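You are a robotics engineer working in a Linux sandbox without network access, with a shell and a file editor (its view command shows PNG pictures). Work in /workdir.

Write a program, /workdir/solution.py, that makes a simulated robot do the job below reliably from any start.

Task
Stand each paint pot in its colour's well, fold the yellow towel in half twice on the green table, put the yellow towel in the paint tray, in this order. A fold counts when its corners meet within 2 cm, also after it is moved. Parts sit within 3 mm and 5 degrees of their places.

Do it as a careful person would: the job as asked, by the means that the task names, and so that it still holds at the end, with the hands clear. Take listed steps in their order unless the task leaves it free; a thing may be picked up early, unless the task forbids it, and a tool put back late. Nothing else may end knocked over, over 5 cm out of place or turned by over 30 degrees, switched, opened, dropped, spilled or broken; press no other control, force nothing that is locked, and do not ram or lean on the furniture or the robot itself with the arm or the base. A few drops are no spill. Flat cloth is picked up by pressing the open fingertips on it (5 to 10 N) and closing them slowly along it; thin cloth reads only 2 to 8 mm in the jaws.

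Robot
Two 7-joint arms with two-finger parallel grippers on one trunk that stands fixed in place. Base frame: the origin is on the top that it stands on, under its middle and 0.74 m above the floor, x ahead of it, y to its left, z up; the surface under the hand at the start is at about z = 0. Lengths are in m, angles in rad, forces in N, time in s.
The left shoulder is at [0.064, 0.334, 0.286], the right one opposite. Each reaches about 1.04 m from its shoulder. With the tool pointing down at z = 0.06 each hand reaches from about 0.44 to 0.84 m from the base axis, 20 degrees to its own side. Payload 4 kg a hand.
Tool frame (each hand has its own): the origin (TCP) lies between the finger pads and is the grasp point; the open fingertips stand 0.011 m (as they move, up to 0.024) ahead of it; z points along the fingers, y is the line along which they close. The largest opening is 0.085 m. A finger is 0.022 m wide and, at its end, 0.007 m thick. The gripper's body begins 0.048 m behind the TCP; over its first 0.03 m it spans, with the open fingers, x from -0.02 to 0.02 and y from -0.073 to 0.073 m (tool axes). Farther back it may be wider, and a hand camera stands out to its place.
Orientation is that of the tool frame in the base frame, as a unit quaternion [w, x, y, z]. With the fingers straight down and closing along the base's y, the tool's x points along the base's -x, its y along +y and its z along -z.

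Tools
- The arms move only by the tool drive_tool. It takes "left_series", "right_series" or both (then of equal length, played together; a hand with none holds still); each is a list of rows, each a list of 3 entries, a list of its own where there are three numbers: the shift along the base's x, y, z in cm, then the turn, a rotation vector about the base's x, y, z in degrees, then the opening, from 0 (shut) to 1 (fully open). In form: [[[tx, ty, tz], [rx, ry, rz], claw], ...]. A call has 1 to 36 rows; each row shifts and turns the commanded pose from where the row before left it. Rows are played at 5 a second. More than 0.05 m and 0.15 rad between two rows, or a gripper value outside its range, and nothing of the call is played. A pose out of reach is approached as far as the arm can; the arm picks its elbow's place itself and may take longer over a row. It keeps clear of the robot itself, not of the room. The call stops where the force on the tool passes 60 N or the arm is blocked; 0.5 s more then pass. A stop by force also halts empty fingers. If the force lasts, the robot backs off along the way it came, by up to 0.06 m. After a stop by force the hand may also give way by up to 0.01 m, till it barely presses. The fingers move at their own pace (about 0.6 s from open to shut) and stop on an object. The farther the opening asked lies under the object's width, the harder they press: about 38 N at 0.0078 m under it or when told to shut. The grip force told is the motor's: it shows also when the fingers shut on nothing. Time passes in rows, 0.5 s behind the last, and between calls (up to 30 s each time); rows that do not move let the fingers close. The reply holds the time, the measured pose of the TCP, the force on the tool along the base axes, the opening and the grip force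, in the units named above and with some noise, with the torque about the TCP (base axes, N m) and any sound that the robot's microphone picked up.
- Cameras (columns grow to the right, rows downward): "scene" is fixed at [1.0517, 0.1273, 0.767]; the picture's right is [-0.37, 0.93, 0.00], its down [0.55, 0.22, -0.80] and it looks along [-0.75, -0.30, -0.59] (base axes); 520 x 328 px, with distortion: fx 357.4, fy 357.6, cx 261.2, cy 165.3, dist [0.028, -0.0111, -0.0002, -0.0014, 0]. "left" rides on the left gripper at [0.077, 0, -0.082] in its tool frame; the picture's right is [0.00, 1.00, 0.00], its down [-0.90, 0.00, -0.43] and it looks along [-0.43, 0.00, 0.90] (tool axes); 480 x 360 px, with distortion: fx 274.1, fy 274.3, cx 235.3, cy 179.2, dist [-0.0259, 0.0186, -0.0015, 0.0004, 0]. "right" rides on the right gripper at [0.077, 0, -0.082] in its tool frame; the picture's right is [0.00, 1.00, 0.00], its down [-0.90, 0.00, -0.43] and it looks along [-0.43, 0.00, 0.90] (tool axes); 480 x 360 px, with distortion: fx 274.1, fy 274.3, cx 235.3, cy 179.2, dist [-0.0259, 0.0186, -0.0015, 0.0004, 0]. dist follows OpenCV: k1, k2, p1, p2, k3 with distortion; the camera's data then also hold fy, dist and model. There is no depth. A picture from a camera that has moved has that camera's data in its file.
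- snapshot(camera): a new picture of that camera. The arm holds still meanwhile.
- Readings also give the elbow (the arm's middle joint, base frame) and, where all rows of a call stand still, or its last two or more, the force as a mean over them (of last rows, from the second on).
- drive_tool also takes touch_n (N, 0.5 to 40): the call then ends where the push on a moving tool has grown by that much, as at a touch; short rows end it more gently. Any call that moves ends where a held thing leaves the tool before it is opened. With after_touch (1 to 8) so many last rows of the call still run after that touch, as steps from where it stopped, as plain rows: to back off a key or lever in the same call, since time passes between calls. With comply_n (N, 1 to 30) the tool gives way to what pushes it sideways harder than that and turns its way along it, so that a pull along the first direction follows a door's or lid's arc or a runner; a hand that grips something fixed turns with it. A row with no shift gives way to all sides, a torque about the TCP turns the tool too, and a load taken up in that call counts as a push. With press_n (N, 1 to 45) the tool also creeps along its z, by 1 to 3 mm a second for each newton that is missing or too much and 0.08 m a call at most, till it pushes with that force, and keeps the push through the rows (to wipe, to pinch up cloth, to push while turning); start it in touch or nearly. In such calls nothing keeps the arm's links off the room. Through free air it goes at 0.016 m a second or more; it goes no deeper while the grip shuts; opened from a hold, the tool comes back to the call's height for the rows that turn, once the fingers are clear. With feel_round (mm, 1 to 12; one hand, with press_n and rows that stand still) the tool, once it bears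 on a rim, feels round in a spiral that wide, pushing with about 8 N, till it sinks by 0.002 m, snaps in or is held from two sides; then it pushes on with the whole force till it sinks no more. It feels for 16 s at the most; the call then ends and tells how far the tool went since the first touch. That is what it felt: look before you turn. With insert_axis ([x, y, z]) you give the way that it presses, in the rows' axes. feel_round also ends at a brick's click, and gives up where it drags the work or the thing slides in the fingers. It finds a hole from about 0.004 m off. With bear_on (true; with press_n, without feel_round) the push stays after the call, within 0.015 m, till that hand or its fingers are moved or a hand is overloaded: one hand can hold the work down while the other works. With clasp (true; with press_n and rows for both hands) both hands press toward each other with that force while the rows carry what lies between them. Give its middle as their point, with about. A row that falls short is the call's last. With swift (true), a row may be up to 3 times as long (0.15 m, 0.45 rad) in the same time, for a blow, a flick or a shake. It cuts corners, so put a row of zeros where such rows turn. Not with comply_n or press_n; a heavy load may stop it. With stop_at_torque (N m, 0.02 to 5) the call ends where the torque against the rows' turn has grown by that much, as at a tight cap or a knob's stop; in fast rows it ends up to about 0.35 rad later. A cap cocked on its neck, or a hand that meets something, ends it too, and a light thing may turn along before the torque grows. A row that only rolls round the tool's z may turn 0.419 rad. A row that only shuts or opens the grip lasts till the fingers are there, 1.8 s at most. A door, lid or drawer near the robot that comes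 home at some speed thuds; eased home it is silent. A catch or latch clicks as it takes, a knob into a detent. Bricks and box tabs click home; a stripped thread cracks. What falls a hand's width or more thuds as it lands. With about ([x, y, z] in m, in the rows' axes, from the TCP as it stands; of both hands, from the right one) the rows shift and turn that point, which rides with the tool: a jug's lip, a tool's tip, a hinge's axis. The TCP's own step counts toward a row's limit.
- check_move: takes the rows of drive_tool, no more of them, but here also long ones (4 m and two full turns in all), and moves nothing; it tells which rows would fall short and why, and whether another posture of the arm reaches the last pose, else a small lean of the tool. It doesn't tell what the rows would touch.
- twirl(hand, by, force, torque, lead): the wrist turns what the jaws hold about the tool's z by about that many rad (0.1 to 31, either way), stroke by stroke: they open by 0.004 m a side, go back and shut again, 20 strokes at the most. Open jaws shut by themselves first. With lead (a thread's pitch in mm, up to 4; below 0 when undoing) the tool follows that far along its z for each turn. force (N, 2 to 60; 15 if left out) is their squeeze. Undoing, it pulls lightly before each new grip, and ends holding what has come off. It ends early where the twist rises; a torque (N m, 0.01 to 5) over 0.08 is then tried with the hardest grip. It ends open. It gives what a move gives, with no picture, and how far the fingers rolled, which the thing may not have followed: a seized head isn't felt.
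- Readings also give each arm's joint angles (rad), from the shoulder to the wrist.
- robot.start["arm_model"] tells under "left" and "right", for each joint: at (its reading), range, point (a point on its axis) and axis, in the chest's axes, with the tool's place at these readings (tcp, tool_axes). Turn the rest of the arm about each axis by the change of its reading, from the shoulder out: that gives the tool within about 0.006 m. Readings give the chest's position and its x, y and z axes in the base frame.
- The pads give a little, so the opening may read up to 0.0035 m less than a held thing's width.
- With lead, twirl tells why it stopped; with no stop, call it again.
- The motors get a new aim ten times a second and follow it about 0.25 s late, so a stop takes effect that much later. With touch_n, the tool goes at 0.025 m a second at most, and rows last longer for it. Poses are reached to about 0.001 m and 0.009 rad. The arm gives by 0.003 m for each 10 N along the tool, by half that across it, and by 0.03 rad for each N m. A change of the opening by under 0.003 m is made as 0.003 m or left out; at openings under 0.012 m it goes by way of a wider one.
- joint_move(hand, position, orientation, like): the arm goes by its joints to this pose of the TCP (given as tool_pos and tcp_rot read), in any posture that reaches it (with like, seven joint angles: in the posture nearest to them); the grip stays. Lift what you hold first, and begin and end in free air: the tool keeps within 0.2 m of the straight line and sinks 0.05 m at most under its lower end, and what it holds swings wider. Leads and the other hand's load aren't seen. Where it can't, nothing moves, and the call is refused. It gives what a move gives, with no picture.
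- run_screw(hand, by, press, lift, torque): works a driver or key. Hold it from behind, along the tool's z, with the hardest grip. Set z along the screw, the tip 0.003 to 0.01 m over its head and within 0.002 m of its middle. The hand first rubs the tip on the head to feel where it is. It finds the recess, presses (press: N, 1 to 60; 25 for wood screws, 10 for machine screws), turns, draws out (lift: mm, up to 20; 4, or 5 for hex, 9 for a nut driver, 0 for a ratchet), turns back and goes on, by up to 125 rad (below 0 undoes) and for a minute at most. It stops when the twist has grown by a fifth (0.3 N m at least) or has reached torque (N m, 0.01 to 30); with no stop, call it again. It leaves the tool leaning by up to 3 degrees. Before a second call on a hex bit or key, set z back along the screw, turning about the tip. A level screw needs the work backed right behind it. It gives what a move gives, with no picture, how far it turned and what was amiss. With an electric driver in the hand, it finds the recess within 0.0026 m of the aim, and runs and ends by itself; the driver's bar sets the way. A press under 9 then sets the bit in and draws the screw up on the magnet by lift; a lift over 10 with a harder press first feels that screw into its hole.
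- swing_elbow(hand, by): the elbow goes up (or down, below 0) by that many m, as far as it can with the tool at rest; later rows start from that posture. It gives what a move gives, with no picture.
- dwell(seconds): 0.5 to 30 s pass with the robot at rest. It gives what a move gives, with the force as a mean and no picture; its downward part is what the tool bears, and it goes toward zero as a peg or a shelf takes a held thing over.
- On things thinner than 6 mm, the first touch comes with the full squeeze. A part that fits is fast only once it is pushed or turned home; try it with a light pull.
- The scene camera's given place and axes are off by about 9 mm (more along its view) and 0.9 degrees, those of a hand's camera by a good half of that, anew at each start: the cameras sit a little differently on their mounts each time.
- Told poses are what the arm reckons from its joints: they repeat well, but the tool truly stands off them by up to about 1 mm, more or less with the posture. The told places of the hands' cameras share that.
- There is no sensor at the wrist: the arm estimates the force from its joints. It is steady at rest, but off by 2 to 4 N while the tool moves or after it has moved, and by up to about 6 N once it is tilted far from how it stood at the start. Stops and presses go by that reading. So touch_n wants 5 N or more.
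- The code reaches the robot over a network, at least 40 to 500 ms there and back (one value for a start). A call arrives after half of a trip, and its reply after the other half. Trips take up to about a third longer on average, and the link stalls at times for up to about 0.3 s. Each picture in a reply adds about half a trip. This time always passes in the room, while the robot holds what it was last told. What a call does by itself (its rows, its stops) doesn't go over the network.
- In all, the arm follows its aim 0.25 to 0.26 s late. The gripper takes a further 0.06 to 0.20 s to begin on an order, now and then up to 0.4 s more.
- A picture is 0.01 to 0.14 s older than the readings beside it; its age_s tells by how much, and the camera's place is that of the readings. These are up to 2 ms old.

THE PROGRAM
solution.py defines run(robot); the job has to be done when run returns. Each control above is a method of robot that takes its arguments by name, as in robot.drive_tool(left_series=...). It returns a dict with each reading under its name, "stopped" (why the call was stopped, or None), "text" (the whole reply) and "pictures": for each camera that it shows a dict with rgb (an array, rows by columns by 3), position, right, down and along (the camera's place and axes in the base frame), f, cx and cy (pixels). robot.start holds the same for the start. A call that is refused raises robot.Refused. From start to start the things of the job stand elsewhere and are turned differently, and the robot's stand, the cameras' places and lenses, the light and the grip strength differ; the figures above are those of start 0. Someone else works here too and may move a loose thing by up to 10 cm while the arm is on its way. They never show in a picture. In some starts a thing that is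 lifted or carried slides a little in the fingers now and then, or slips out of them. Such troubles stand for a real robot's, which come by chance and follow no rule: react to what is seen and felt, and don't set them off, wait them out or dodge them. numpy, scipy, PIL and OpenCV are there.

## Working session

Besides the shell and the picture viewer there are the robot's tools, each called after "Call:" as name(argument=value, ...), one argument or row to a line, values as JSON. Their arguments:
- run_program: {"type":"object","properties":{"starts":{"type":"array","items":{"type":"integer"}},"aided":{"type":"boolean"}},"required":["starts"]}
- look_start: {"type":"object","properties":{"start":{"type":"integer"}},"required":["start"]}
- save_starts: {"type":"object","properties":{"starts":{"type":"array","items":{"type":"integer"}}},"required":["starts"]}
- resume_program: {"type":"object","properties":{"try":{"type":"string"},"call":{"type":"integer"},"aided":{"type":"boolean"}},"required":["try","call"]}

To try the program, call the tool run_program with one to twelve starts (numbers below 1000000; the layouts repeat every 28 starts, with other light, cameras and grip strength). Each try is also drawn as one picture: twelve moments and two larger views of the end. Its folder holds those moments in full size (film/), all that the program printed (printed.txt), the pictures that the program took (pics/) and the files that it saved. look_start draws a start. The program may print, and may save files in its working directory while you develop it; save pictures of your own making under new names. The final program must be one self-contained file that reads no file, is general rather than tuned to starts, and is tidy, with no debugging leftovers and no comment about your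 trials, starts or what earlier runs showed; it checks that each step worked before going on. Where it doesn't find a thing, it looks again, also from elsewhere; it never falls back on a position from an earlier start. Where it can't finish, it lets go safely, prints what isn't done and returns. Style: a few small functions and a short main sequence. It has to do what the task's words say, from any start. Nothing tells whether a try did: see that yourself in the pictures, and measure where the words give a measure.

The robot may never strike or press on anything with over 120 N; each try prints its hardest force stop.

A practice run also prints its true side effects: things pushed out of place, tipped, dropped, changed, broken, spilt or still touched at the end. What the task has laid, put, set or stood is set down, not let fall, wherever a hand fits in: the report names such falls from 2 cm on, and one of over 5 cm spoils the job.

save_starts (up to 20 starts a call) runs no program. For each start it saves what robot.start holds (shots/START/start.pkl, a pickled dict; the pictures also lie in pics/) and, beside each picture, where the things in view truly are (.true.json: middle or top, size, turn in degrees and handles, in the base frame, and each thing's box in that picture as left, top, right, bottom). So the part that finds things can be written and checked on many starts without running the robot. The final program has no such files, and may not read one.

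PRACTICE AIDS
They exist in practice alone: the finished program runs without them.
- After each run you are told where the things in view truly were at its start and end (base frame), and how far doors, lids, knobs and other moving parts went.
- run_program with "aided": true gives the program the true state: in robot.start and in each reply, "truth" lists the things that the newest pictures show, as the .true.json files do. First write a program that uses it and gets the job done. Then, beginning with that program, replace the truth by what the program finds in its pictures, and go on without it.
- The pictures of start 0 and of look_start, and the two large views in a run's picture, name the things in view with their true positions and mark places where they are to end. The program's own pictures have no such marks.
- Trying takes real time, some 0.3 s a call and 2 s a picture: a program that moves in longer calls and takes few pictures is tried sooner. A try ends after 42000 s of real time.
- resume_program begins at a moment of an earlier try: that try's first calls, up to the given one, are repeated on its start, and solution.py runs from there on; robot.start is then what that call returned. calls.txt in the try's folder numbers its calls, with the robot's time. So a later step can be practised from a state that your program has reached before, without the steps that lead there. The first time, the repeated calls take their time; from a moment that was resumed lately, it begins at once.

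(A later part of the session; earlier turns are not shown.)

```bash
cd /workdir; cat dev/p1_motion.py; cat dev/p2_vision.py
```

```text
"""Stand the paint pots in their wells, fold the towel twice and lay it in the tray."""
from collections import namedtuple
from contextlib import suppress
from itertools import product

import cv2
import numpy as np
from scipy import ndimage
from scipy.optimize import least_squares
from scipy.spatial.transform import Rotation

# A pose is [x, y, z, yaw, tilt, roll] in m and degrees. At yaw 0 the fingers close along the base's y and
# the camera is on the -x side; tilt leans the hand about the closing line (below 0: to the camera's side), and
# roll leans it across that line.

HANDS, SIDE = ("left", "right"), {"left": 1, "right": -1}
SHOULDER = {"left": np.array([0.06, 0.33, 0.286]), "right": np.array([0.06, -0.33, 0.286])}
UPPER_ARM, FOREARM, HAND_LENGTH = 0.4208, 0.3143, 0.3095
FULL_GAP, TIP = 0.085, 0.024
TRAVEL_Z = 0.16


class GiveUp(Exception):
    """A step cannot be finished."""


# ---------------------------------------------------------------- small geometry

def wrap(degrees):
    return (degrees + 180.0) % 360.0 - 180.0


def unit(v):
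    return v / np.maximum(np.linalg.norm(v, axis=-1, keepdims=True), 1e-9)


def heading(v):
    return np.degrees(np.arctan2(v[..., 1], v[..., 0]))


def direction(degrees):
    return np.stack([np.cos(np.radians(degrees)), np.sin(np.radians(degrees))], -1)


def left_of(v):
    return np.stack([-v[..., 1], v[..., 0]], -1)


def distance(a, b):
    return np.linalg.norm(np.asarray(a) - np.asarray(b), axis=-1)


def pose_at(xy, z, yaw, tilt=0.0, roll=0.0):
    return np.array([xy[0], xy[1], z, yaw, tilt, roll], float)


def at_height(pose, z):
    return pose_at(pose, z, *pose[3:])


def lifted(pose, by):
    return at_height(pose, pose[2] + by)


def tool_axes(poses):
    """Rotation matrices whose columns are the tool's x, y and z."""
    turns = Rotation.from_euler("ZYX", np.reshape(poses[..., 3:], (-1, 3)), degrees=True)
    return turns.as_matrix().reshape(poses.shape[:-1] + (3, 3)) * [-1, 1, -1]


def tool_angles(axes, near):
    """Yaw, tilt and roll of a tool frame, with the yaw in the same turn as near."""
    angles = Rotation.from_matrix(axes * [-1, 1, -1]).as_euler("ZYX", degrees=True)
    angles[..., 0] = near + wrap(angles[..., 0] - near)
    return angles


def finger_length(opening):
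    """How far the fingertips stand ahead of the TCP; they swing back as they open."""
    return TIP - 0.053 * (1 - np.sqrt(1 - np.clip(0.746 * np.asarray(opening) - 0.088, 0, 1) ** 2))


def with_tips_at(poses, opening=0.0):
    """The poses that bring the fingertips, not the TCP, to the given places."""
    poses = np.array(poses, float)
    poses[..., :3] -= finger_length(opening) * tool_axes(poses)[..., 2]
    return poses


# ---------------------------------------------------------------- the arms' reach and room

def balls_along(a, b, count, radius):
    """Balls [x, y, z, r] on the line from a to b."""
    a, b = np.asarray(a, float)[..., None, :], np.asarray(b, float)[..., None, :]
    centres = a + (b - a) * np.linspace(0, 1, count)[:, None]
    return np.concatenate([centres, np.full(centres.shape[:-1] + (1,), radius)], -1)


TRUNK = np.vstack([balls_along([-0.008, 0, 0.1], [-0.17, 0, 0.9], 22, 0.028),
                   balls_along([-0.09, 0, 0.082], [0.04, 0, 0.082], 6, 0.034), [[0, 0, 0.02, 0.052]]]
                  + [balls_along(s * [1, 1, 0], s - [0, 0, 0.1], 6, 0.05) for s in SHOULDER.values()]
                  + [balls_along(s - [0, 0, 0.05], s, 2, 0.062) for s in SHOULDER.values()])


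def hand_balls(opening):
    """The hand in its tool frame: six balls for the fingers, then body, cameras and wrist."""
    half = opening * FULL_GAP / 2
    sides = [[0, half + 0.003, 0.013, 0.011], [0, half + 0.009, -0.01, 0.013], [0, half + 0.014, -0.036, 0.018],
             [0, 0.045, -0.07, 0.028], [0.06, 0.025, -0.17, 0.03]]
    middle = [[0.085, 0, -0.092, 0.028], [0, 0, -0.09, 0.04], [0, 0, -0.14, 0.047], [0, 0, -0.19, 0.047],
              [0, 0, -0.25, 0.05], [0, 0, -HAND_LENGTH, 0.06]]
    return np.array([[x, s * y, z, r] for x, y, z, r in sides for s in (1, -1)] + middle)


def carried(poses, local):
    """Points or balls of the tool frame in the base frame."""
    centres = poses[..., None, :3] + np.einsum("...ij,kj->...ki", tool_axes(poses), local[:, :3])
    return np.concatenate([centres, np.broadcast_to(local[:, 3:], centres.shape[:-1] + local[0, 3:].shape)], -1)


def posture(hand, poses):
    """Elbow, wrist and the least angle (degrees) that a joint has to spare, with the elbow up."""
    axes = tool_axes(poses)
    wrist = poses[..., :3] - HAND_LENGTH * axes[..., 2]
    reach = wrist - SHOULDER[hand]
    span = np.linalg.norm(reach, axis=-1)
    outward = unit(reach * [1, 1, 0])
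    lift = np.arcsin(reach[..., 2] / span) + np.arccos(
        np.clip((UPPER_ARM ** 2 + span ** 2 - FOREARM ** 2) / (2 * UPPER_ARM * span), -1, 1))
    elbow = SHOULDER[hand] + UPPER_ARM * (np.cos(lift)[..., None] * outward + np.sin(lift)[..., None] * [0, 0, 1])
    forearm = unit(wrist - elbow)
    hinge = unit(np.cross(forearm, axes[..., 2]))

    def angle(a, b):
        return np.degrees(np.arccos(np.clip(np.sum(a * b, -1), -1, 1)))

    elbow_bend, wrist_bend = angle(unit(elbow - SHOULDER[hand]), forearm), angle(forearm, axes[..., 2])
    spare = [143 - elbow_bend, elbow_bend - 20, 114 - wrist_bend, wrist_bend - 12,
             166 - angle(hinge, -axes[..., 1]), 120 - angle(hinge, np.cross([0, 0, 1], outward)),
             165 - np.abs(heading(outward))]
    return elbow, wrist, np.min(spare, 0)


def arm_balls(hand, poses, opening, elbow=None):
    """Balls that cover the hand (first 16), the forearm (5) and the upper arm (5)."""
    planned_elbow, wrist, _ = posture(hand, poses)
    elbow = planned_elbow if elbow is None else elbow
    return np.concatenate([carried(poses, hand_balls(opening)),
                           balls_along(wrist + 0.2 * (elbow - wrist), elbow, 5, 0.055),
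                           balls_along(elbow + 0.15 * (SHOULDER[hand] - elbow),
                                       elbow + 0.85 * (SHOULDER[hand] - elbow), 5, 0.055)], -2)


def ball_gap(a, b):
    """The least gap between two sets of balls."""
    gaps = distance(a[..., :, None, :3], b[..., None, :, :3]) - a[..., :, None, 3] - b[..., None, :, 3]
    return gaps.min((-1, -2), initial=1.0)


class Rectangle:
    """A level rectangle: its middle, the heading of its own x and its half sizes."""

    def __init__(self, middle, yaw, half):
        self.middle, self.yaw, self.half = np.array(middle, float), float(yaw), np.array(half, float)
        self.axes = np.array([direction(self.yaw), direction(self.yaw + 90.0)])

    def local(self, xy):
        return (np.asarray(xy)[..., :2] - self.middle) @ self.axes.T

    def world(self, local):
        return self.middle + np.asarray(local) @ self.axes

    def place(self):
        return np.r_[self.middle, self.yaw]

    def corners(self):
        return self.world(self.half * [[-1, -1], [1, -1], [1, 1], [-1, 1]])

    def depth(self, xy):
        """How far inside the points lie; below 0 outside."""
        return (self.half - np.abs(self.local(xy))).min(-1)


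class Arms:
    """Moves the hands, and keeps them off the trunk, each other, the wall and the things on the table."""

    def __init__(self, robot):
        self.robot = robot
        self.reading = dict(robot.start)
        self.opening = {hand: min(1.0, self.gap(hand) / FULL_GAP) for hand in HANDS}
        self.table = None
        self.things = {}
        self.load = {}
        self.random = np.random.default_rng(0)

    def gap(self, hand):
        return self.reading[hand + "_finger_gap"]

    def pose(self, hand):
        """Where the hand is; its yaw is counted so that it follows the last joint without a jump."""
        w, x, y, z = self.reading[hand + "_tcp_rot"]
        axes, position = Rotation.from_quat([x, y, z, w]).as_matrix(), np.array(self.reading[hand + "_tool_pos"])
        last_joint = np.degrees(self.reading[hand + "_joint angles"][6]) * -SIDE[hand]
        bearing = heading(position - HAND_LENGTH * axes[:, 2] - SHOULDER[hand])
        return np.r_[position, tool_angles(axes, bearing + 180 + last_joint)]

    def tips(self, hand):
        pose = self.pose(hand)
        return pose[:3] + finger_length(self.opening[hand]) * tool_axes(pose)[:, 2]

    @staticmethod
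    def bearing(hand, poses):
        return heading(poses[..., :3] - HAND_LENGTH * tool_axes(poses)[..., 2] - SHOULDER[hand])

    def twist(self, hand, poses):
        """How far the last joint is turned from its middle."""
        return wrap(poses[..., 3] - self.bearing(hand, poses) - 180)

    def unwound(self, hand, pose):
        """The same pose with the yaw that the last joint can take."""
        return pose_at(pose, pose[2], self.bearing(hand, pose) + 180 + self.twist(hand, pose), *pose[4:])

    def room(self, hand, poses, opening=None, ignore=(), other=None):
        """For each pose the least clearance in m; a joint near its end counts 1 mm a degree.

        other gives the other hand's poses; by default it stays where it is, with False it is left out."""
        poses = np.atleast_2d(poses)
        balls = arm_balls(hand, poses, self.opening[hand] if opening is None else opening)
        gaps = [posture(hand, poses)[2] / 1000, ball_gap(balls[:, :21], TRUNK) - 0.005,
                ball_gap(balls[:, :14], balls[:, 21:]), (balls[:, 6:, 2] - balls[:, 6:, 3]).min(1) - 0.012]
        partner = other_hand(hand)
        if other is None:
            elbow = np.array(self.reading[partner + "_elbow"])
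            gaps.append(ball_gap(balls, arm_balls(partner, self.pose(partner), self.opening[partner], elbow)) - 0.02)
        elif other is not False:
            gaps.append(ball_gap(balls, arm_balls(partner, np.atleast_2d(other), self.opening[partner])) - 0.01)
        things = [b for name, b in self.things.items() if name not in ignore]
        if things:
            gaps.append(ball_gap(balls[:, :16], np.vstack(things)))
        if hand in self.load:
            gaps.append(ball_gap(carried(poses, self.load[hand]), np.vstack(things + [TRUNK])))
        if self.table is not None:
            sill = np.where(balls[..., 2] - balls[..., 3] < 0.14, 0.045, 0.005)
            local = self.table.local(balls)
            gaps.append((local[..., 0] + self.table.half[0] - balls[..., 3] - sill).min(1))
            gaps.append((self.table.half[1] + 0.25 - np.abs(local[..., 1])).min(1))
        return np.min(gaps, 0)

    def line(self, start, goal, count):
        return start + (goal - start) * np.linspace(0, 1, count + 1)[1:, None]

    def arc(self, hand, start, goal):
        """Poses from start to goal that swing about the arm's own foot."""
        ends = np.array([start, goal])
        offset = ends[:, :2] - SHOULDER[hand][:2]
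        ends[:, 0], ends[:, 1] = np.linalg.norm(offset, axis=1), heading(offset)
        change = np.abs(ends[1] - ends[0])
        length = np.linalg.norm([change[0], change[2], np.radians(change[1]) * ends[:, 0].max()])
        poses = self.line(ends[0], ends[1], int(max(length / 0.048, np.linalg.norm(change[3:]) / 7.5)) + 1)
        poses[:, :2] = SHOULDER[hand][:2] + poses[:, :1] * direction(poses[:, 1])
        return poses

    def route(self, hand, goal, lowest=TRAVEL_Z):
        """A clear way to goal: up, round about at a safe height, and down."""
        start, goal = self.pose(hand), self.unwound(hand, goal)
        first, last = at_height(start, max(start[2], lowest)), at_height(goal, max(goal[2], lowest))
        rise = self.line(start, first, int(np.ceil((first[2] - start[2]) / 0.048)))
        fall = self.line(last, goal, int(np.ceil((last[2] - goal[2]) / 0.048)))
        allowed = min(0.0, self.room(hand, np.array([start, first, last])).min() - 0.003)
        found = []
        for attempt in range(400):
            vias = [self.via(hand, first, last, lowest) for _ in range((attempt > 0) + (attempt > 60))]
            stops = [first] + vias + [last]
            path = np.vstack([self.arc(hand, a, b) for a, b in zip(stops, stops[1:])])
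            if self.room(hand, path).min() >= allowed:
                found.append(path)
                if attempt == 0 or len(found) == 6:
                    break
        if found:
            return np.vstack([rise, min(found, key=lambda path: len(path) + 100 * path[:, 2].mean()), fall])
        return None

    def via(self, hand, start, goal, lowest):
        pose = start + (goal - start) * self.random.uniform(0.05, 0.95)
        swing = heading(pose[:2] - SHOULDER[hand][:2]) + self.random.normal(0, 20)
        xy = SHOULDER[hand][:2] + self.random.uniform(0.15, 0.55) * direction(swing)
        return self.unwound(hand, pose_at(xy, lowest + 0.28 * self.random.uniform() ** 3,
                                          pose[3] + self.random.normal(0, 30), *pose[4:] * self.random.uniform()))

    def play(self, paths, openings=None, **options):
        """Drives the hands through lists of poses, a row for each; returns why it stopped, if it did."""
        count = max(len(path) for path in paths.values())
        series, stopped = {}, None
        for hand, path in paths.items():
            path = np.vstack([self.pose(hand), path] + [path[-1:]] * (count - len(path)))
            grips = np.broadcast_to((openings or {}).get(hand, self.opening[hand]), count)
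            turns = Rotation.from_matrix(tool_axes(path))
            shifts, turns = 100 * np.diff(path[:, :3], axis=0), (turns[1:] * turns[:-1].inv()).as_rotvec(degrees=True)
            series[hand] = [[shift.round(3).tolist(), turn.round(3).tolist(), float(grip)]
                            for shift, turn, grip in zip(shifts, turns, grips)]
        for row in range(0, count, 36):
            reply = self.robot.drive_tool(**{h + "_series": s[row:row + 36] for h, s in series.items()}, **options)
            self.reading.update(reply)
            self.opening.update({hand: rows[row:row + 36][-1][2] for hand, rows in series.items()})
            stopped = reply["stopped"] or next((key for key in reply if "out of reach" in key), None)
            if stopped:
                break
        return stopped

    def straight(self, stops, step=0.045):
        """Rows along straight lines through each hand's stops, the hands keeping time with each other."""
        chains = {h: np.array([self.pose(h)] + [self.unwound(h, p) for p in poses]) for h, poses in stops.items()}
        changes = np.abs([np.diff(chain, axis=0) for chain in chains.values()])
        counts = np.maximum(np.linalg.norm(changes[..., :3], axis=-1) / step,
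                            changes[..., 3:].sum(-1) / 8.4).max(0).astype(int) + 1
        return {hand: np.vstack([self.line(a, b, n) for a, b, n in zip(chain, chain[1:], counts)])
                for hand, chain in chains.items()}

    def leaning(self, hand, tips, yaw, aside):
        """The fingertips at a place, the hand leaning aside (degrees, [x, y]) and along its arm as the joints need."""
< truncated lines 321-435 >
...nce).astype(np.float32)
        self.clear = np.ones(self.rgb.shape[:2], np.float32)
        self.hide(hidden)

    def remount(self, mount):
        told = np.array([self.data[name] for name in ("right", "down", "along")], float)
        self.axes = Rotation.from_rotvec(mount[3:]).as_matrix() @ told
        self.position = self.data["position"] + mount[:3] @ told
        return self

    def hide(self, bodies):
        """Leaves out what lies behind these convex bodies, each given by its corner points."""
        for points in bodies:
            self.clear[self.shadow(points)] = 0

    def shadow(self, points):
        """The pixels that a convex body covers."""
        mask = np.zeros(self.clear.shape, np.uint8)
        points = points[(points - self.position) @ self.axes[2] > 0.01]
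        if len(points) > 2:
            cv2.fillConvexPoly(mask, cv2.convexHull(np.int32(self.pixels(points) * 8)), 1, shift=3)
        return mask > 0

    def pixels(self, points):
        local = (points - self.position) @ self.axes.T
        flat = local[..., :2] / np.maximum(local[..., 2:], 1e-3)
        spread = np.minimum(np.sum(flat ** 2, -1, keepdims=True), 1.6)
        k1, k2, p1, p2, _ = self.data["dist"]
        flat = flat * (1 + k1 * spread + k2 * spread ** 2 + 2 * flat @ [[p2], [p1]]) + spread * [p2, p1]
        return np.clip(flat * self.focal + self.centre, -1e4, 1e4)

    def on_level(self, pixels, z):
        """Where the rays through these pixels meet the height z."""
        lens = np.array([[self.focal[0], 0, self.centre[0]], [0, self.focal[1], self.centre[1]], [0, 0, 1]])
        flat = cv2.undistortPoints(np.reshape(pixels, (-1, 1, 2)).astype(float), lens, np.array(self.data["dist"]))
        rays = raised(flat.reshape(np.shape(pixels)), 1.0) @ self.axes
        return self.position[:2] + rays[..., :2] * (self.position[2] - z) / np.maximum(-rays[..., 2:], 1e-3)

    @staticmethod
    def read(image, pixels):
        flat = np.float32(pixels).reshape(len(pixels), -1, 2)
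        values = cv2.remap(image, flat[..., 0], flat[..., 1], cv2.INTER_LINEAR)
        return values.reshape(pixels.shape[:-1] + image.shape[2:])

    def look_at(self, points):
        """The colours at these points, and whether they are in view."""
        pixels = self.pixels(points)
        return self.read(self.colours, pixels), self.read(self.clear, pixels) > 0.99

    def edge_marks(self, points, tangents, reach):
        """The nearest strong edge across each point's tangent: its pixel, its normal, and if it is in view."""
        pixels = self.pixels(points)
        normals = left_of(unit(self.pixels(points + 1e-3 * tangents) - pixels))
        steps = np.arange(-reach - 1.5, reach + 1.6, 0.5)
        across = pixels[:, None] + steps[:, None] * normals[:, None]
        profile = self.read(self.rgb, across)
        slopes = profile[:, 4:] - profile[:, :-4]
        strength = np.linalg.norm(slopes - 0.6 * slopes.mean(-1, keepdims=True), axis=-1)
        nearness = np.exp(-0.5 * (steps[3:-3] / reach) ** 2)
        best = np.argmax(strength[:, 1:-1] * nearness, 1) + 1
        before, peak, after = (strength[np.arange(len(best)), best + k] for k in (-1, 0, 1))
        offset = steps[best + 2] + np.clip(0.25 * (before - after) / np.minimum(before + after - 2 * peak, -1e-3),
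                                           -0.5, 0.5)
        offset[peak < 5] = np.nan
        return pixels + offset[:, None] * normals, normals, self.read(self.clear, across).min(1) > 0.99


def fit_edges(model, guess, spread, reaches):
    """Fits the numbers of a model to the edges in pictures; also gives the share of edges met, and their count.

    model(numbers) lists a picture, edge points, their tangents and which of them face the camera, for each view."""
    numbers, guess = np.array(guess, float), np.array(guess, float)
    for reach in reaches:
        marks = []
        for picture, points, tangents, facing in model(numbers):
            pixels, normals, in_view = picture.edge_marks(points, tangents, reach)
            marks.append((pixels, normals, in_view & facing))

        def misses(values):
            return np.concatenate([np.sum((view[0].pixels(view[1][used]) - pixels[used]) * normals[used], -1)
                                   for view, (pixels, normals, used) in zip(model(values), marks)])

        def costs(scaled):
            missed = np.nan_to_num(misses(guess + scaled * spread)) / (0.2 * reach)
            return np.r_[np.sign(missed) * np.sqrt(np.log1p(missed ** 2)), scaled]

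        numbers = guess + spread * least_squares(costs, (numbers - guess) / spread, method="lm", max_nfev=150).x
    missed = np.abs(misses(numbers))
    return numbers, np.sum(missed < 1.0) / max(len(missed), 1), len(missed)


def plan_grid(area, step):
    """Points of a rectangle in its own axes."""
    counts = np.round(area.half / step).astype(int)
    return np.mgrid[-counts[0]:counts[0] + 1, -counts[1]:counts[1] + 1].transpose(1, 2, 0) * step


def best_match(picture, evidence, template, size, z, around, yaws, step):
    """The rectangle of the given half size, near the middle of around, where evidence fits a template best."""
    shape = Rectangle([0, 0], 0, np.add(size, 0.03))
    pattern, found = np.float32(template(plan_grid(shape, step))), []
    for yaw in yaws:
        area = Rectangle(around.middle, yaw, shape.half + around.half)
        grid = plan_grid(area, step)
        colours, seen = picture.look_at(raised(area.world(grid), z))
        scores = cv2.matchTemplate(np.float32(evidence(colours) * seen[..., None]), pattern, cv2.TM_CCORR)
        corner = np.unravel_index(np.argmax(scores), scores.shape)
        middle = grid[tuple(np.add(corner, np.array(pattern.shape[:2]) // 2))]
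        found.append((scores.max() / np.abs(pattern).sum(), Rectangle(area.world(middle), wrap(yaw), size)))
    return max(found, key=lambda match: match[0])


# ---------------------------------------------------------------- table, tray and pots

TABLE_HALF, TRAY_HALF, TRAY_TOP, TRAY_FLOOR = (0.34, 0.59), (0.175, 0.136), 0.026, 0.005
WELLS = np.array([[0.038 * (k - 4), -0.101] for k in range(9)])
LABELS, LABEL_HALF, WELL_RADIUS = WELLS * [1, 0] + [0, -0.1275], np.array([0.01395, 0.0064]), 0.0164
POT_HEIGHT, LID_HEIGHT, LID_RADIUS, BODY_RADIUS, CHAMFER = 0.047, 0.0105, 0.0167, 0.0159, 0.0025


def find_table(picture):
    """The table, its x pointing from the robot's stand to its front edge."""
    def green(colours):
        return np.where(is_green(colours), 1.0, -0.5)[..., None]

    def template(grid):
        return np.where(Rectangle([0, 0], 0, TABLE_HALF).depth(grid) > 0, 1.0, -1.0)[..., None]

    _, rough = best_match(picture, green, template, TABLE_HALF, 0, Rectangle([0.2, 0], 0, [0.5, 0.5]),
                          range(-90, 90, 5), 0.015)
    return best_match(picture, green, template, TABLE_HALF, 0, Rectangle(rough.middle, 0, [0.04, 0.04]),
                      rough.yaw + np.arange(-4, 4.1, 0.5), 0.005)


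def find_tray(picture, around, yaws, step):
    """The tray: wood with a row of dark wells, green all round it and nowhere in it."""
    def wood_and_green(colours):
        tint = np.exp(-(distance(colours[..., :2], WOOD_COLOUR[:2]) / 0.22) ** 2)
        wood = np.clip(2 * tint, 0, 1) * np.clip((colours[..., 2] - 0.05) / 0.2, 0, 1)
        return np.stack([2 * wood - 1, 2.0 * is_green(colours) - 1], -1)

    def template(grid):
        depth = Rectangle([0, 0], 0, TRAY_HALF).depth(grid)
        in_well = distance(grid[..., None, :], WELLS).min(-1) < WELL_RADIUS
        return np.stack([np.select([in_well, depth > 0.05, depth > 0], [-3.0, 0.2, 0.7], -0.5),
                         np.select([depth > 0.05, depth > 0], [-0.2, -0.7], 0.7)], -1)

    return best_match(picture, wood_and_green, template, TRAY_HALF, TRAY_TOP, around, yaws, step)


def sides_of(half, count):
    """Points along the four sides of a rectangle about the origin, and their outward normals."""
    normals = np.repeat(direction(np.arange(0, 360, 90)), count, 0)
    return (normals + left_of(normals) * np.tile(np.linspace(-0.7, 0.7, count), 4)[:, None]) * half, normals


def tray_edges(picture, place, seated=()):
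    """Outline, labels and empty wells of a tray that stands at [x, y, yaw], and the lids of the pots in it."""
    tray, ring = Rectangle(place[:2], place[2], TRAY_HALF), direction(np.arange(0, 360, 15))
    label, label_normals = sides_of(LABEL_HALF, 3)
    shapes = [(*sides_of(tray.half, 16), TRAY_TOP)] + [(middle + label, label_normals, TRAY_TOP) for middle in LABELS]
    shapes += [(well + LID_RADIUS * ring[3::6], ring[3::6], TRAY_FLOOR + POT_HEIGHT) if number in seated
               else (well + WELL_RADIUS * ring, ring, TRAY_TOP) for number, well in enumerate(WELLS)]
    points = np.vstack([raised(tray.world(xy), z) for xy, _, z in shapes])
    normals = raised(np.vstack([normals for _, normals, _ in shapes]) @ tray.axes, 0)
    sight = picture.position - points
    facing = (np.sum(sight * normals, -1) < 0) | (np.arange(len(points)) >= len(shapes[0][0]))
    for rise in (0.009, 0.018, 0.026):
        passing = tray.local(points + sight * rise / sight[:, 2:])
        facing &= (distance(passing[:, None], WELLS[list(seated)]).min(1, initial=1) > 0.02) | (points[:, 2] > TRAY_TOP)
    return picture, points, np.cross(UP, normals), facing


class Pot:
    """A pot's middle and its axis, which points from the foot to the lid."""

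    def __init__(self, middle, axis=UP):
        self.middle, self.axis = np.array(middle, float), unit(np.array(axis, float))
        self.across = unit(np.cross(self.axis, [0.6, 0.48, 0.64]))

    def ring(self, count):
        turns = direction(np.arange(count) * 360 / count)
        return turns @ [self.across, np.cross(self.axis, self.across)]

    def rim(self, height, radius, outward):
        return self.middle + (height - POT_HEIGHT / 2) * self.axis + radius * outward

    def hull(self, margin=0.0):
        return np.vstack([self.rim(height, radius + margin, self.ring(16)) for height, radius in (
            (-margin, BODY_RADIUS), (POT_HEIGHT - LID_HEIGHT, LID_RADIUS), (POT_HEIGHT + margin, LID_RADIUS))])

    def balls(self):
        return balls_along(self.rim(0.012, 0, 0), self.rim(0.035, 0, 0), 2, 0.02)

    def edges(self, picture, hidden_below=-1.0):
        """The rims of lid and foot, and the two sides of lid and body as the camera sees them."""
        ring, eye = self.ring(36), picture.position - self.middle
        above, level = eye @ self.axis, np.cross(np.cross(self.axis, eye), self.axis)
        side_on, lean = abs(above) < 2.5 * np.linalg.norm(level), BODY_RADIUS / max(np.linalg.norm(level), 0.02)
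        near_side = (ring @ eye > LID_RADIUS) & side_on
        grazed = [lean * unit(level) + way * np.sqrt(1 - lean ** 2) * np.cross(self.axis, unit(level)) for way in (1, -1)]
        sides = [self.rim(height, BODY_RADIUS if height < 0.035 else LID_RADIUS, outward)
                 for outward in grazed for height in (*np.linspace(0.005, 0.029, 7), 0.04, 0.042, 0.044)]
        points = np.vstack([self.rim(POT_HEIGHT, LID_RADIUS, ring), self.rim(POT_HEIGHT - LID_HEIGHT, LID_RADIUS, ring),
                            self.rim(CHAMFER, BODY_RADIUS, ring), sides])
        facing = np.r_[near_side | (above > POT_HEIGHT / 2), near_side, near_side | (above < -POT_HEIGHT / 2),
                       np.full(len(sides), side_on)]
        tangents = np.vstack([np.cross(self.axis, ring)] * 3 + [np.tile(self.axis, (len(sides), 1))])
        return picture, points, tangents, facing & (points[:, 2] > hidden_below)


def upright(xy):
    return Pot(raised(xy, POT_HEIGHT / 2))


def pot_masks(picture, palette):
    """For each pot the pixels of its colour: all of them, and those that wood or towel explain less well."""
    shades = [palette, palette * [0.6, 0.6, 1], palette * [0.62, 0.62, 1] - [0.03, 0, 0.5], palette - [0, 0, 0.6]]

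    def gaps_to(colours):
        return np.array([colour_gap(picture.colours, np.float32(colour)) for colour in colours])

    gaps = np.min([gaps_to(shade) for shade in shades], 0)
    ground = gaps_to([TABLE_COLOUR, TABLE_COLOUR - [0, 0, 0.6], CLOTH_WHITE]).min(0)
    loose = (gaps == gaps.min(0)) & (gaps < np.minimum(ground, 0.4)) & (picture.clear > 0)
    strict = loose & (gaps < gaps_to([WOOD_COLOUR, WOOD_COLOUR - [0, 0, 0.5], CLOTH_YELLOW]).min(0) - 0.03)
    return np.stack([loose, strict], 1)


def overlap(picture, masks, pot):
    """How well a pot's outline covers the pixels of its colour round about, from 0 to 1."""
    outline, nearby = picture.shadow(pot.hull()), picture.shadow(pot.hull(0.012))
    in_view = outline & (picture.clear > 0)
    return max(np.sum(mask & outline) / max(np.sum(in_view | (mask & nearby)), 0.7 * outline.sum(), 1)
               for mask in masks)


def colour_patches(picture, masks, table):
    """Middles of the patches in the masks that lie on the table and are about as large as a pot."""
    patches = []
    for mask in masks:
        solid = cv2.morphologyEx(cv2.morphologyEx(np.uint8(mask), cv2.MORPH_CLOSE, None), cv2.MORPH_OPEN, None)
        _, _, stats, centres = cv2.connectedComponentsWithStats(solid)
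        middles = raised(picture.on_level(centres, POT_HEIGHT / 2), POT_HEIGHT / 2)
        sizes = stats[:, cv2.CC_STAT_AREA] * (distance(middles, picture.position) / picture.focal[0]) ** 2
        patches += [middle for middle in middles[(sizes > 0.0005) & (sizes < 0.004) & (table.depth(middles) > 0)]
                    if all(distance(middle, known) > 0.006 for known in patches)]
    return patches


def fit_pot(views, make, guess, spread, play=0.008, hidden_below=-1.0):
    """Fits make(numbers), a pot, to pictures with their masks; gives a score from 0 to 1 and the pot."""
    scale = views[0][0].focal[0] / distance(make(np.array(guess)).middle, views[0][0].position)
    numbers, share, count = fit_edges(lambda values: [make(values).edges(view[0], hidden_below) for view in views],
                                      guess, np.array(spread), np.maximum(np.array([play, 0.003, 0.001]) * scale, 2))
    return share * (count > 15) * np.mean([overlap(*view, make(numbers)) for view in views]), make(numbers)


def best_of(matches):
    return max([(0.0, None), *matches], key=lambda match: match[0])


def standing_pot(picture, masks, table):
    return best_of(fit_pot([(picture, masks)], upright, middle[:2], [0.01] * 2)
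                   for middle in colour_patches(picture, masks, table))


def fallen_pot(views, middle):
    """The pot near middle, in whichever way it lies, that two views show."""
    def turned_from(axis):
        start = Pot(middle, axis)
        return lambda numbers: Pot(middle + numbers[:3], axis + numbers[3:] @ start.ring(4)[:2])

    return best_of(fit_pot(views, turned_from(axis), np.zeros(5), [0.008] * 3 + [0.3] * 2)
                   for axis in [UP, -UP, *raised(direction(np.arange(0, 360, 30)), 0)])
```

```bash
cd /workdir; cat dev/p3_pots.py
```

```text
# ---------------------------------------------------------------- looking about

CAMERA, SIGHT = np.array([0.077, 0.0, -0.082]), np.array([-0.29, 0.0, 0.957])
BALL = unit(np.array([p for p in np.ndindex(3, 3, 3) if p != (1, 1, 1)]) - 1.0)


def view_pose(arms, hand, xy, height, twist=None):
    """The cost and pose for seeing xy from a height, with the last joint near twist; (inf, None) without one."""
    poses = np.array([pose_at(xy, 0, yaw, tilt) for yaw in range(0, 360, 15) for tilt in (0, 12, -12, 25, -25, 38, 50)])
    axes = tool_axes(poses)
    sight = axes @ SIGHT
    poses[:, :3] += sight * height / sight[:, 2:] - axes @ CAMERA
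    if twist is None:
        twist = arms.twist(hand, arms.pose(hand))
    costs = np.abs(poses[:, 4]) / 12 + np.abs(arms.twist(hand, poses) - twist) / 60
    costs[arms.room(hand, poses, 1.0, other=arms.rest_pose(other_hand(hand))) < 0.006] = np.inf
    return (costs.min(), poses[np.argmin(costs)]) if np.isfinite(costs.min()) else (np.inf, None)


class Eyes:
    """Looks through the cameras and keeps what they have shown of the tray and the pots."""

    def __init__(self, arms):
        self.arms = arms
        self.mounts = {camera: np.zeros(6) for camera in HANDS + ("scene",)}
        self.balance = {camera: (0, 0, 5) for camera in self.mounts}
        self.tray = self.palette = None
        self.pots, self.seated = {}, set()
        self.hand = HANDS[0]

    def robot_parts(self, camera):
        """Convex bodies for the parts of the robot that may stand in a camera's way."""
        arms, balls, fingers = self.arms, [TRUNK], []
        for hand in HANDS:
            pose, half = arms.pose(hand), arms.gap(hand) / 2
            own = arm_balls(hand, pose, arms.opening[hand], np.array(arms.reading[hand + "_elbow"]))
            balls.append(own[21:] if hand == camera else own)
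            tip = finger_length(2 * half / FULL_GAP) + 0.001
            boxes = (0.012, [half - 0.0005, half + 0.011], [-0.02, tip]), (0.02, [half, 0.075], [-0.06, -0.012])
            fingers += [carried(pose, np.array([[x, side * y, z] for x in (-wide, wide) for y in ys for z in zs]))
                        for side in (1, -1) for wide, ys, zs in boxes]
        return fingers + [ball[:3] + ball[3] * BALL for ball in np.vstack(balls)]

    def picture(self, camera):
        data = self.arms.robot.snapshot(camera=camera)["pictures"][camera]
        picture = Picture(data, self.mounts[camera], self.robot_parts(camera), self.balance[camera])
        self.balance[camera] = picture.balance
        return picture

    def look(self, xy, height, hands=HANDS, twist=None):
        """A hand camera's picture of a place, or None where no hand gets a view of it."""
        views = [(*view_pose(self.arms, hand, xy, height, twist), hand) for hand in hands]
        for _, pose, hand in sorted(views, key=lambda view: view[0] + (view[2] != self.hand)):
            if pose is not None and not self.arms.go(hand, pose, 1.0):
                self.hand = hand
                return self.picture(hand)
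        return None

    def find_workplace(self):
        """Finds table and tray roughly in the scene camera's picture."""
        for attempt in range(3):
            picture = self.picture("scene")
            table_score, self.arms.table = find_table(picture)
            tray_score, self.tray = find_tray(picture, Rectangle(self.arms.table.middle, 0, [0.5, 0.5]),
                                              range(0, 360, 5), 0.006)
            self.note_towel(picture)
            if table_score > 0.25 and tray_score > 0.35:
                return
            self.arms.rest(HANDS[attempt % 2])
        raise GiveUp("the green table with the paint tray was not found")

    def tray_in(self, picture):
        """The share of the tray's edges that a picture shows, and the place where they fit best."""
        fits = []
        for flip in (0, 180):
            _, tray = find_tray(picture, Rectangle(self.tray.middle, 0, [0.11, 0.11]),
                                self.tray.yaw + flip + np.arange(-12, 13, 1.5), 0.002)
            place, share, count = fit_edges(lambda numbers: [tray_edges(picture, numbers, self.seated)], tray.place(),
                                            np.array([0.01, 0.01, 3]), (5, 3))
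            fits.append((share * (count > 90), place))
        return best_of(fits)

    def calibrate(self):
        """Measures the tray, the table's front edge and how the hand cameras sit, from views with the hands turned."""
        views = []
        for hand in sorted(HANDS, key=lambda hand: distance(SHOULDER[hand][:2], self.tray.middle)):
            for twist, along in ((0, 0.02), (-110, -0.04), (110, 0.09)):
                picture = self.look(self.tray.world([along, -0.06]), 0.33, [hand], twist)
                share, place = (0, None) if picture is None else self.tray_in(picture)
                if picture is not None:
                    views.append((hand, picture))
                if share > 0.3:
                    self.tray = Rectangle(place[:2], place[2], TRAY_HALF)
        pictures = [picture for _, picture in views]

        def model(numbers):
            mounts = dict(zip(HANDS, numbers[3:].reshape(2, 6)))
            return [tray_edges(picture.remount(mounts[hand]), numbers[:3], self.seated) for hand, picture in views]

        spread = np.r_[0.01, 0.01, 2, np.tile([0.001, 0.001] + [0.0015] * 4, 2)]
        fits = [fit_edges(model, np.r_[self.tray.world(slip * (WELLS[1] - WELLS[0])), self.tray.yaw, np.zeros(12)],
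                          spread, (10, 7, 5, 3, 2, 2)) for slip in (0, -1, 1)] if views else []
        share, numbers = best_of((share, numbers) for numbers, share, _ in fits)
        if share < 0.6:
            raise GiveUp("the hand cameras did not find the paint tray")
        model(numbers)
        self.tray = Rectangle(numbers[:2], numbers[2], TRAY_HALF)
        self.mounts.update(zip(HANDS, numbers[3:].reshape(2, 6)))
        if self.palette is None:
            self.read_labels(pictures)
        self.measure_front_edge(pictures)

    def survey(self):
        """Finds table, tray and towel, and the pots that are in view meanwhile."""
        self.find_workplace()
        self.calibrate()
        heap = self.arms.things["towel"]
        picture = self.look(heap[:, :2].mean(0), 0.4) if len(heap) else None
        if picture is not None:
            self.note_towel(picture)
            self.note_pots(picture)

    def read_labels(self, pictures):
        points = raised(self.tray.world(LABELS[:, None] + [[-0.007, 0], [0, 0], [0.007, 0]]), TRAY_TOP)
        colours, seen = map(np.array, zip(*[picture.look_at(points) for picture in pictures]))
        if not seen.any((0, 2)).all():
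            raise GiveUp("not all the wells' colours could be seen")
        self.palette = np.array([np.median(colours[:, k][seen[:, k]], 0) for k in range(len(WELLS))])

    def measure_front_edge(self, pictures):
        """Shifts and turns the table to where the green ends in these pictures."""
        table, ends = self.arms.table, []
        grid = np.mgrid[-0.5:0.5:0.01, -0.07:0.07:0.001].transpose(1, 2, 0)[..., ::-1] + [TABLE_HALF[0], 0]
        for picture in pictures:
            colours, seen = picture.look_at(raised(table.world(grid), 0))
            green = is_green(colours) & seen
            last = np.maximum(grid.shape[1] - 1 - np.argmax(ndimage.binary_opening(green, np.ones((1, 6)))[:, ::-1], 1), 0)
            ends += [grid[row, k] for row, k in enumerate(last) if k < grid.shape[1] - 8 and seen[row, k:k + 8].all()]
        if len(ends) > 20:
            x, y = np.transpose(ends)
            slope, shift = least_squares(lambda line: line[0] * y + line[1] - x, [0, np.median(x)], loss="cauchy",
                                         f_scale=0.002).x
            self.arms.table = Rectangle(table.world([shift + 0.001 - TABLE_HALF[0], 0]),
                                        table.yaw - np.degrees(slope), TABLE_HALF)

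    def follow_tray(self, picture):
        """Measures the tray anew in a close picture; False if it is no longer where it stood."""
        place, share, count = fit_edges(lambda numbers: [tray_edges(picture, numbers, self.seated)], self.tray.place(),
                                        np.array([0.004, 0.004, 0.3]), (9, 4, 2))
        found = share > 0.5 and count > 20
        if found:
            self.tray = Rectangle(place[:2], place[2], TRAY_HALF)
            for number in self.seated:
                self.keep(number, self.well(number))
        return found

    def well(self, number):
        """A pot as it stands in its well."""
        return Pot(raised(self.tray.world(WELLS[number]), TRAY_FLOOR + POT_HEIGHT / 2))

    def note_towel(self, picture):
        """Keeps the hands off the heap that the towel lies in."""
        grid = self.arms.table.world(plan_grid(self.arms.table, 0.003))
        colours, seen = picture.look_at(raised(grid, 0.025))
        heap = largest_patch(ndimage.binary_closing(is_yellow(colours) & seen & (self.tray.depth(grid) < 0), iterations=4))
        depth = ndimage.distance_transform_edt(heap)[::8, ::8] * 0.003
        radii = np.minimum(0.02 + 0.7 * depth[depth > 0], 0.085)
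        self.arms.things["towel"] = np.c_[raised(grid[::8, ::8][depth > 0], 0), radii]

    def masks(self, picture):
        """The pots' colours in a picture, without the label and the well that share each."""
        masks = pot_masks(picture, self.palette)
        for number, (label, well) in enumerate(zip(LABELS, WELLS)):
            shapes = [Rectangle(label, 0, LABEL_HALF + 0.002).corners()]
            if number not in self.seated:
                shapes.append(well + (WELL_RADIUS + 0.002) * direction(np.arange(0, 360, 30)))
            for shape in shapes:
                masks[number][:, picture.shadow(raised(self.tray.world(shape), TRAY_TOP))] = False
        return masks

    def keep(self, number, pot):
        """Notes where a pot is, or with None that it is not known."""
        self.pots.pop(number, None), self.arms.things.pop(number, None)
        if pot is not None:
            self.pots[number], self.arms.things[number] = pot, pot.balls()

    def fallen(self):
        """The known pots that do not stand on the table."""
        return {number for number, pot in self.pots.items() if pot.axis[2] < 0.95 or self.tray.depth(pot.middle) > 0
                or pot.middle[2] > POT_HEIGHT / 2 + 0.006}

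    def confirm(self, number, picture):
        """True if a close picture shows the standing pot, which is then measured in it with its neighbours."""
        if number in self.note_pots(picture):
            return True
        score, pot = fit_pot([(picture, self.masks(picture)[number])], upright, self.pots[number].middle[:2],
                             [0.004] * 2, 0.005)
        self.keep(number, pot)
        return score > 0.35

    def check_seated(self, numbers, picture):
        """Counts these pots as seated where a picture shows them in their wells; True if all are."""
        self.seated.update(numbers)
        self.follow_tray(picture)
        masks = self.masks(picture)
        for number in numbers:
            well = self.well(number)
            score, pot = fit_pot([(picture, masks[number])], lambda shift: Pot(well.middle + raised(shift, 0)), [0, 0],
                                 [0.004] * 2, 0.004, POT_HEIGHT)
            self.keep(number, well)
            if score < 0.25 or distance(pot.middle, well.middle) > 0.003:
                self.seated.remove(number)
                self.keep(number, None)
        return self.seated.issuperset(numbers)

    def note_pots(self, picture):
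        """Notes the pots that stand on the table in a picture; gives their numbers."""
        masks, found = self.masks(picture), []
        for number in set(range(len(WELLS))) - self.seated - self.fallen():
            score, pot = standing_pot(picture, masks[number], self.arms.table)
            if score > 0.45 and self.tray.depth(pot.middle) < 0:
                self.keep(number, pot)
                found.append(number)
        return found

    def inspect(self, number, xy):
        """Measures a pot that may have fallen over near xy from two sides; None if it is not there."""
        first = self.look(xy, 0.24)
        if first is None or not colour_patches(first, self.masks(first)[number], self.arms.table):
            return None
        twist = self.arms.twist(self.hand, self.arms.pose(self.hand))
        second = self.look(xy, 0.24, [self.hand], twist - np.copysign(120, twist)) or first
        views = [(picture, self.masks(picture)[number]) for picture in (first, second)]
        patches = [colour_patches(*view, self.arms.table) for view in views]
        crossings = sorted((crossing(first.position, a, second.position, b) for a in patches[0] for b in patches[1]),
                           key=lambda pair: pair[0])
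        score, pot = best_of(fallen_pot(views, middle) for miss, middle in crossings[:3]
                             if miss < 0.012 and -0.01 < middle[2] < 0.11)
        return pot if score > 0.35 else None

    def found_in_well(self, number):
        picture = self.look(self.well(number).middle[:2], 0.24)
        return picture is not None and self.check_seated([number], picture)

    def search(self, number, near=None):
        """Looks for a pot near where it was, then where the scene camera shows its colour, then all over the table."""
        self.keep(number, None)
        if near is not None and not (self.tray.depth(near) > 0 and self.found_in_well(number)):
            self.keep(number, self.inspect(number, near))
        if number in self.pots:
            return
        scene, table = self.picture("scene"), self.arms.table
        hints = [middle[:2] for middle in colour_patches(scene, pot_masks(scene, self.palette)[number], table)
                 if self.tray.depth(middle) < 0.0]
        places = [table.world([x, y]) for y in (-0.45, -0.15, 0.15, 0.45) for x in (0.22, 0.0, -0.2)]
        suspects = []
        for xy in hints[:3] + sorted(places, key=lambda xy: 0 if near is None else distance(xy, near)):
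            picture = self.look(xy, 0.34)
            if picture is not None:
                if number in self.note_pots(picture):
                    return
                masks = self.masks(picture)[number]
                suspects += [(overlap(picture, masks, Pot(middle)), middle[:2])
                             for middle in colour_patches(picture, masks, table)]
        self.found_in_well(number)
        for _, xy in sorted(suspects, key=lambda suspect: -suspect[0])[:4]:
            if number not in self.pots:
                self.keep(number, self.inspect(number, xy))


# ---------------------------------------------------------------- the pots

POT_OPENING, POT_GRIP, CARRY_HEIGHT = 0.62, 0.3, 0.062
Move = namedtuple("Move", "cost hand take put target")


def holding_poses(pot, yaws):
    """Poses that hold a pot by its lid, and for each how far the hand leans against the pot's axis."""
    yaws, against = [grid.ravel() for grid in np.meshgrid(yaws, np.arange(-168, 181, 12))]
    tilts = wrap(against + np.degrees(np.arctan2(direction(yaws) @ pot.axis[:2], pot.axis[2])))
    poses = np.c_[np.tile(pot.rim(POT_HEIGHT - LID_HEIGHT / 2, 0, 0), (len(yaws), 1)), yaws, tilts, 0 * yaws]
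    poses[:, :3] -= 0.01 * tool_axes(poses)[..., 2]
    lowest = pot.hull()[:, 2].min() + 0.004 + TIP * np.cos(np.radians(tilts)) + 0.011 * np.abs(np.sin(np.radians(tilts)))
    poses[:, 2] = np.maximum(poses[:, 2], lowest)
    return poses[np.abs(tilts) <= 61], against[np.abs(tilts) <= 61]


def holds(arms, number, pot, yaws=None):
    """The best way to hold a pot at a place, as (cost, pose), for each hand and lean against the pot's axis."""
    if yaws is None:
        yaws = np.arange(0, 360, 15) if abs(pot.axis[2]) > 0.99 else heading(pot.axis) + np.array([0, 180])
    (poses, against), best = holding_poses(pot, yaws), {}
    for hand in HANDS:
        resting = arms.rest_pose(other_hand(hand))
        room = np.min([arms.room(hand, poses + [0, 0, rise, 0, 0, 0], POT_OPENING, [number], resting)
                       for rise in (0, 0.03, CARRY_HEIGHT)], 0)
        costs = (np.abs(poses[:, 4]) / 12 + 400 * np.maximum(0.012 - room, 0) + np.abs(arms.twist(hand, poses)) / 90
                 + distance(poses[:, :2], SHOULDER[hand][:2]))
        for k in sorted(np.flatnonzero(room > 0.001), key=lambda k: -costs[k]):
            best[hand, against[k]] = costs[k], poses[k]
    return best


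def transfer(takes, puts, target):
    """The cheapest move that takes and puts with the same grip."""
    return min((Move(takes[key][0] + puts[key][0], key[0], takes[key][1], puts[key][1], target)
                for key in takes if key in puts), key=lambda move: move.cost, default=None)


def free_spots(arms, eyes, number):
    """Places on the table with room for a pot, the nearest to it first."""
    spots = arms.table.world(plan_grid(arms.table, 0.05).reshape(-1, 2))
    others = np.vstack([TRUNK] + [balls for name, balls in arms.things.items() if name != number])
    clear = ball_gap(raised(raised(spots, 0.02), 0.02)[:, None], others) > 0.035
    spots = spots[clear & (arms.table.depth(spots) > 0.07) & (eyes.tray.depth(spots) < -0.06)]
    return spots[np.argsort(distance(spots, eyes.pots[number].middle[:2]))]


def plan_move(arms, eyes, number):
    """Into the well if one grip can do that, else upright to a handier spot, else laid so that it can be stood up."""
    pot, well = eyes.pots[number], eyes.well(number)
    takes, at_well = holds(arms, number, pot), holds(arms, number, well, eyes.tray.yaw + np.array([0, 180]))
    direct = transfer(takes, at_well, well) if pot.axis[2] > 0.9 else None
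    if direct or not takes:
        return direct

    def by_way_of(stops, onward):
        ways = []
        for stop in stops:
            there = holds(arms, number, stop)
            first = transfer(takes, there, stop)
            second = first and transfer(there, onward(stop), None)
            if second:
                ways.append(first._replace(cost=first.cost + second.cost + 10 * distance(stop.middle, pot.middle)))
            if len(ways) == 8:
                break
        return min(ways, key=lambda way: way.cost, default=None)

    spots = free_spots(arms, eyes, number)
    return by_way_of((upright(spot) for spot in spots), lambda stop: at_well) or by_way_of(
        (Pot(raised(spot, LID_RADIUS), axis) for spot in spots[:20] for axis in raised(direction(np.r_[:360:45]), 0)),
        lambda stop: holds(arms, number, upright(stop.middle[:2])))


def in_hand(pot, pose):
    axes = tool_axes(pose)
    return Pot((pot.middle - pose[:3]) @ axes, pot.axis @ axes)


def held_at(held, pose):
    axes = tool_axes(pose)
    return Pot(pose[:3] + axes @ held.middle, axes @ held.axis)


def pose_for(held, target, near):
    """The pose close to near that brings a held pot onto target."""
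    turn = Rotation.align_vectors([target.axis], [held_at(held, near).axis])[0].as_matrix()
    pose = np.r_[near[:3], tool_angles(turn @ tool_axes(near), near[3])]
    pose[:3] += target.middle - held_at(held, pose).middle
    return pose


def measure_held(view, held, pose):
    """How the pot sits in the hand now; it may have slid or turned between the pads."""
    lid, down = held.rim(POT_HEIGHT - LID_HEIGHT / 2, 0, 0), -tool_axes(pose)[2]

    def slid(numbers):
        turn = Rotation.from_rotvec([0, numbers[3], 0]).as_matrix()
        return held_at(Pot(lid + turn @ (held.middle - lid) + numbers[:3], turn @ held.axis), pose)

    score, pot = fit_pot([view], slid, np.zeros(4), [0.0007, 0.0007, 0.0007, 0.01], 0.002)
    other_score, other = best_of(fit_pot([view], slid, np.r_[drop * down, turn], [0.004, 0.001, 0.004, 0.15], 0.004)
                                 for drop in (0, 0.005, 0.01) for turn in (0, -0.25, 0.25))
    return in_hand(other if other_score > 1.2 * score else pot, pose)


def holding_pot(arms, hand):
    return 0.0275 < arms.gap(hand) < 0.038


def let_go(arms, hand):
    arms.load.pop(hand, None)
    arms.grip({hand: POT_OPENING})
    arms.move(hand, lifted(arms.pose(hand), CARRY_HEIGHT), step=0.03)


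def reach_pot(arms, eyes, number):
    """Brings an open hand over a pot and makes sure that it is there; gives the planned move, or None."""
    for _ in range(4):
        if number not in eyes.pots:
            eyes.search(number)
        move = plan_move(arms, eyes, number) if number in eyes.pots.keys() - eyes.seated else None
        if move is None or arms.go(move.hand, lifted(move.take, CARRY_HEIGHT), POT_OPENING, 0.12):
            return None
        expected, eyes.hand = eyes.pots[number].middle, move.hand
        if number in eyes.fallen():
            return move
        if not eyes.confirm(number, eyes.picture(move.hand)):
            eyes.search(number, expected[:2])
            continue
        shift = eyes.pots[number].middle - expected
        move.take[:3] += shift
        if np.linalg.norm(shift) < 0.015 and arms.room(move.hand, move.take, None, [number], False)[0] > -0.003:
            return move
    return None


def lower_pot(arms, hand, goal, height):
    """Lines the pot up at a height over goal and lowers it till it touches; True if it came all the way down."""
    arms.move(hand, lifted(goal, height + 0.02), lifted(goal, height + 0.001), step=0.03)
    arms.move(hand, lifted(goal, height))
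    arms.move(hand, lifted(goal, -0.003), step=0.005, touch_n=10)
    return arms.pose(hand)[2] - goal[2] < 0.007


def put_pot(arms, eyes, number, move, held):
    """Carries the held pot to the move's target and sets it down; False if it is not there in the end."""
    hand, target = move.hand, move.target
    into_well = eyes.tray.depth(target.middle) > 0
    hovers = [lifted(move.put, CARRY_HEIGHT) + np.r_[aside * into_well * eyes.tray.axes[1], 0, 0, 0, 0]
              for aside in (0.055, -0.055, 0)]
    hover = next((pose for pose in hovers if arms.room(hand, pose)[0] > 0), hovers[-1])
    for attempt in range(3):
        if arms.travel(hand, hover, lowest=hover[2]) or not holding_pot(arms, hand):
            return False
        picture = eyes.picture(hand)
        held = measure_held((picture, eyes.masks(picture)[number]), held, arms.pose(hand))
        picture.hide([held_at(held, arms.pose(hand)).hull(0.003)])
        if into_well:
            if not eyes.follow_tray(picture):
                return False
            target = eyes.well(number)
        goal = pose_for(held, target, move.put)
        down = lower_pot(arms, hand, goal, TRAY_TOP if into_well else 0.01)
        if into_well and attempt and not down and holding_pot(arms, hand):
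            arms.play({hand: np.array([arms.pose(hand)] * 3)}, press_n=8, feel_round=3, insert_axis=[0, 0, -1])
            down = arms.pose(hand)[2] - goal[2] < 0.007
        if down and holding_pot(arms, hand):
            let_go(arms, hand)
            eyes.keep(number, target)
            if into_well:
                eyes.check_seated([number], eyes.picture(hand))
            elif number in eyes.fallen():
                eyes.search(number, target.middle[:2])
            return number in eyes.seated or not into_well
    return False


def move_pot(arms, eyes, number):
    """Moves a pot one step towards its well; False if that did not work."""
    move = reach_pot(arms, eyes, number)
    if move is None:
        return False
    hand, pot = move.hand, eyes.pots[number]
    arms.move(hand, lifted(move.take, 0.03), step=0.02)
    arms.move(hand, move.take, step=0.005, touch_n=10)
    if distance(arms.pose(hand)[:3], move.take[:3]) < 0.006:
        arms.grip({hand: POT_GRIP})
    taken_at = arms.pose(hand)
    if holding_pot(arms, hand):
        held = in_hand(pot, taken_at)
        held.middle[1] = held.axis[1] = 0
        arms.load[hand] = held.balls()
        eyes.keep(number, None)
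        if put_pot(arms, eyes, number, move, held):
            return True
    astray = holding_pot(arms, hand)
    if astray and not arms.travel(hand, lifted(taken_at, 0.03), lowest=taken_at[2] + CARRY_HEIGHT):
        lower_pot(arms, hand, taken_at, 0.01)
    let_go(arms, hand)
    near = arms.pose(hand)[:2]
    if astray:
        eyes.survey()
    eyes.search(number, near)
    return False


def fill_wells(arms, eyes):
    """Stands every pot in its well, starting at the robot's end of the row."""
    effort = np.zeros(len(WELLS))
    while True:
        waiting = [number for number in range(len(WELLS)) if number not in eyes.seated]
        if not waiting:
            picture = eyes.look(eyes.tray.world([0, -0.08]), 0.36)
            if picture is None or eyes.check_seated(range(len(WELLS)), picture):
                return
            effort += 0.5
            continue
        number = min(waiting, key=lambda k: int(effort[k]))
        if effort[number] >= 4:
            raise GiveUp(f"{len(waiting)} of the pots could not be stood in their wells")
        effort[number] += 0.15 if move_pot(arms, eyes, number) else 0.5
```

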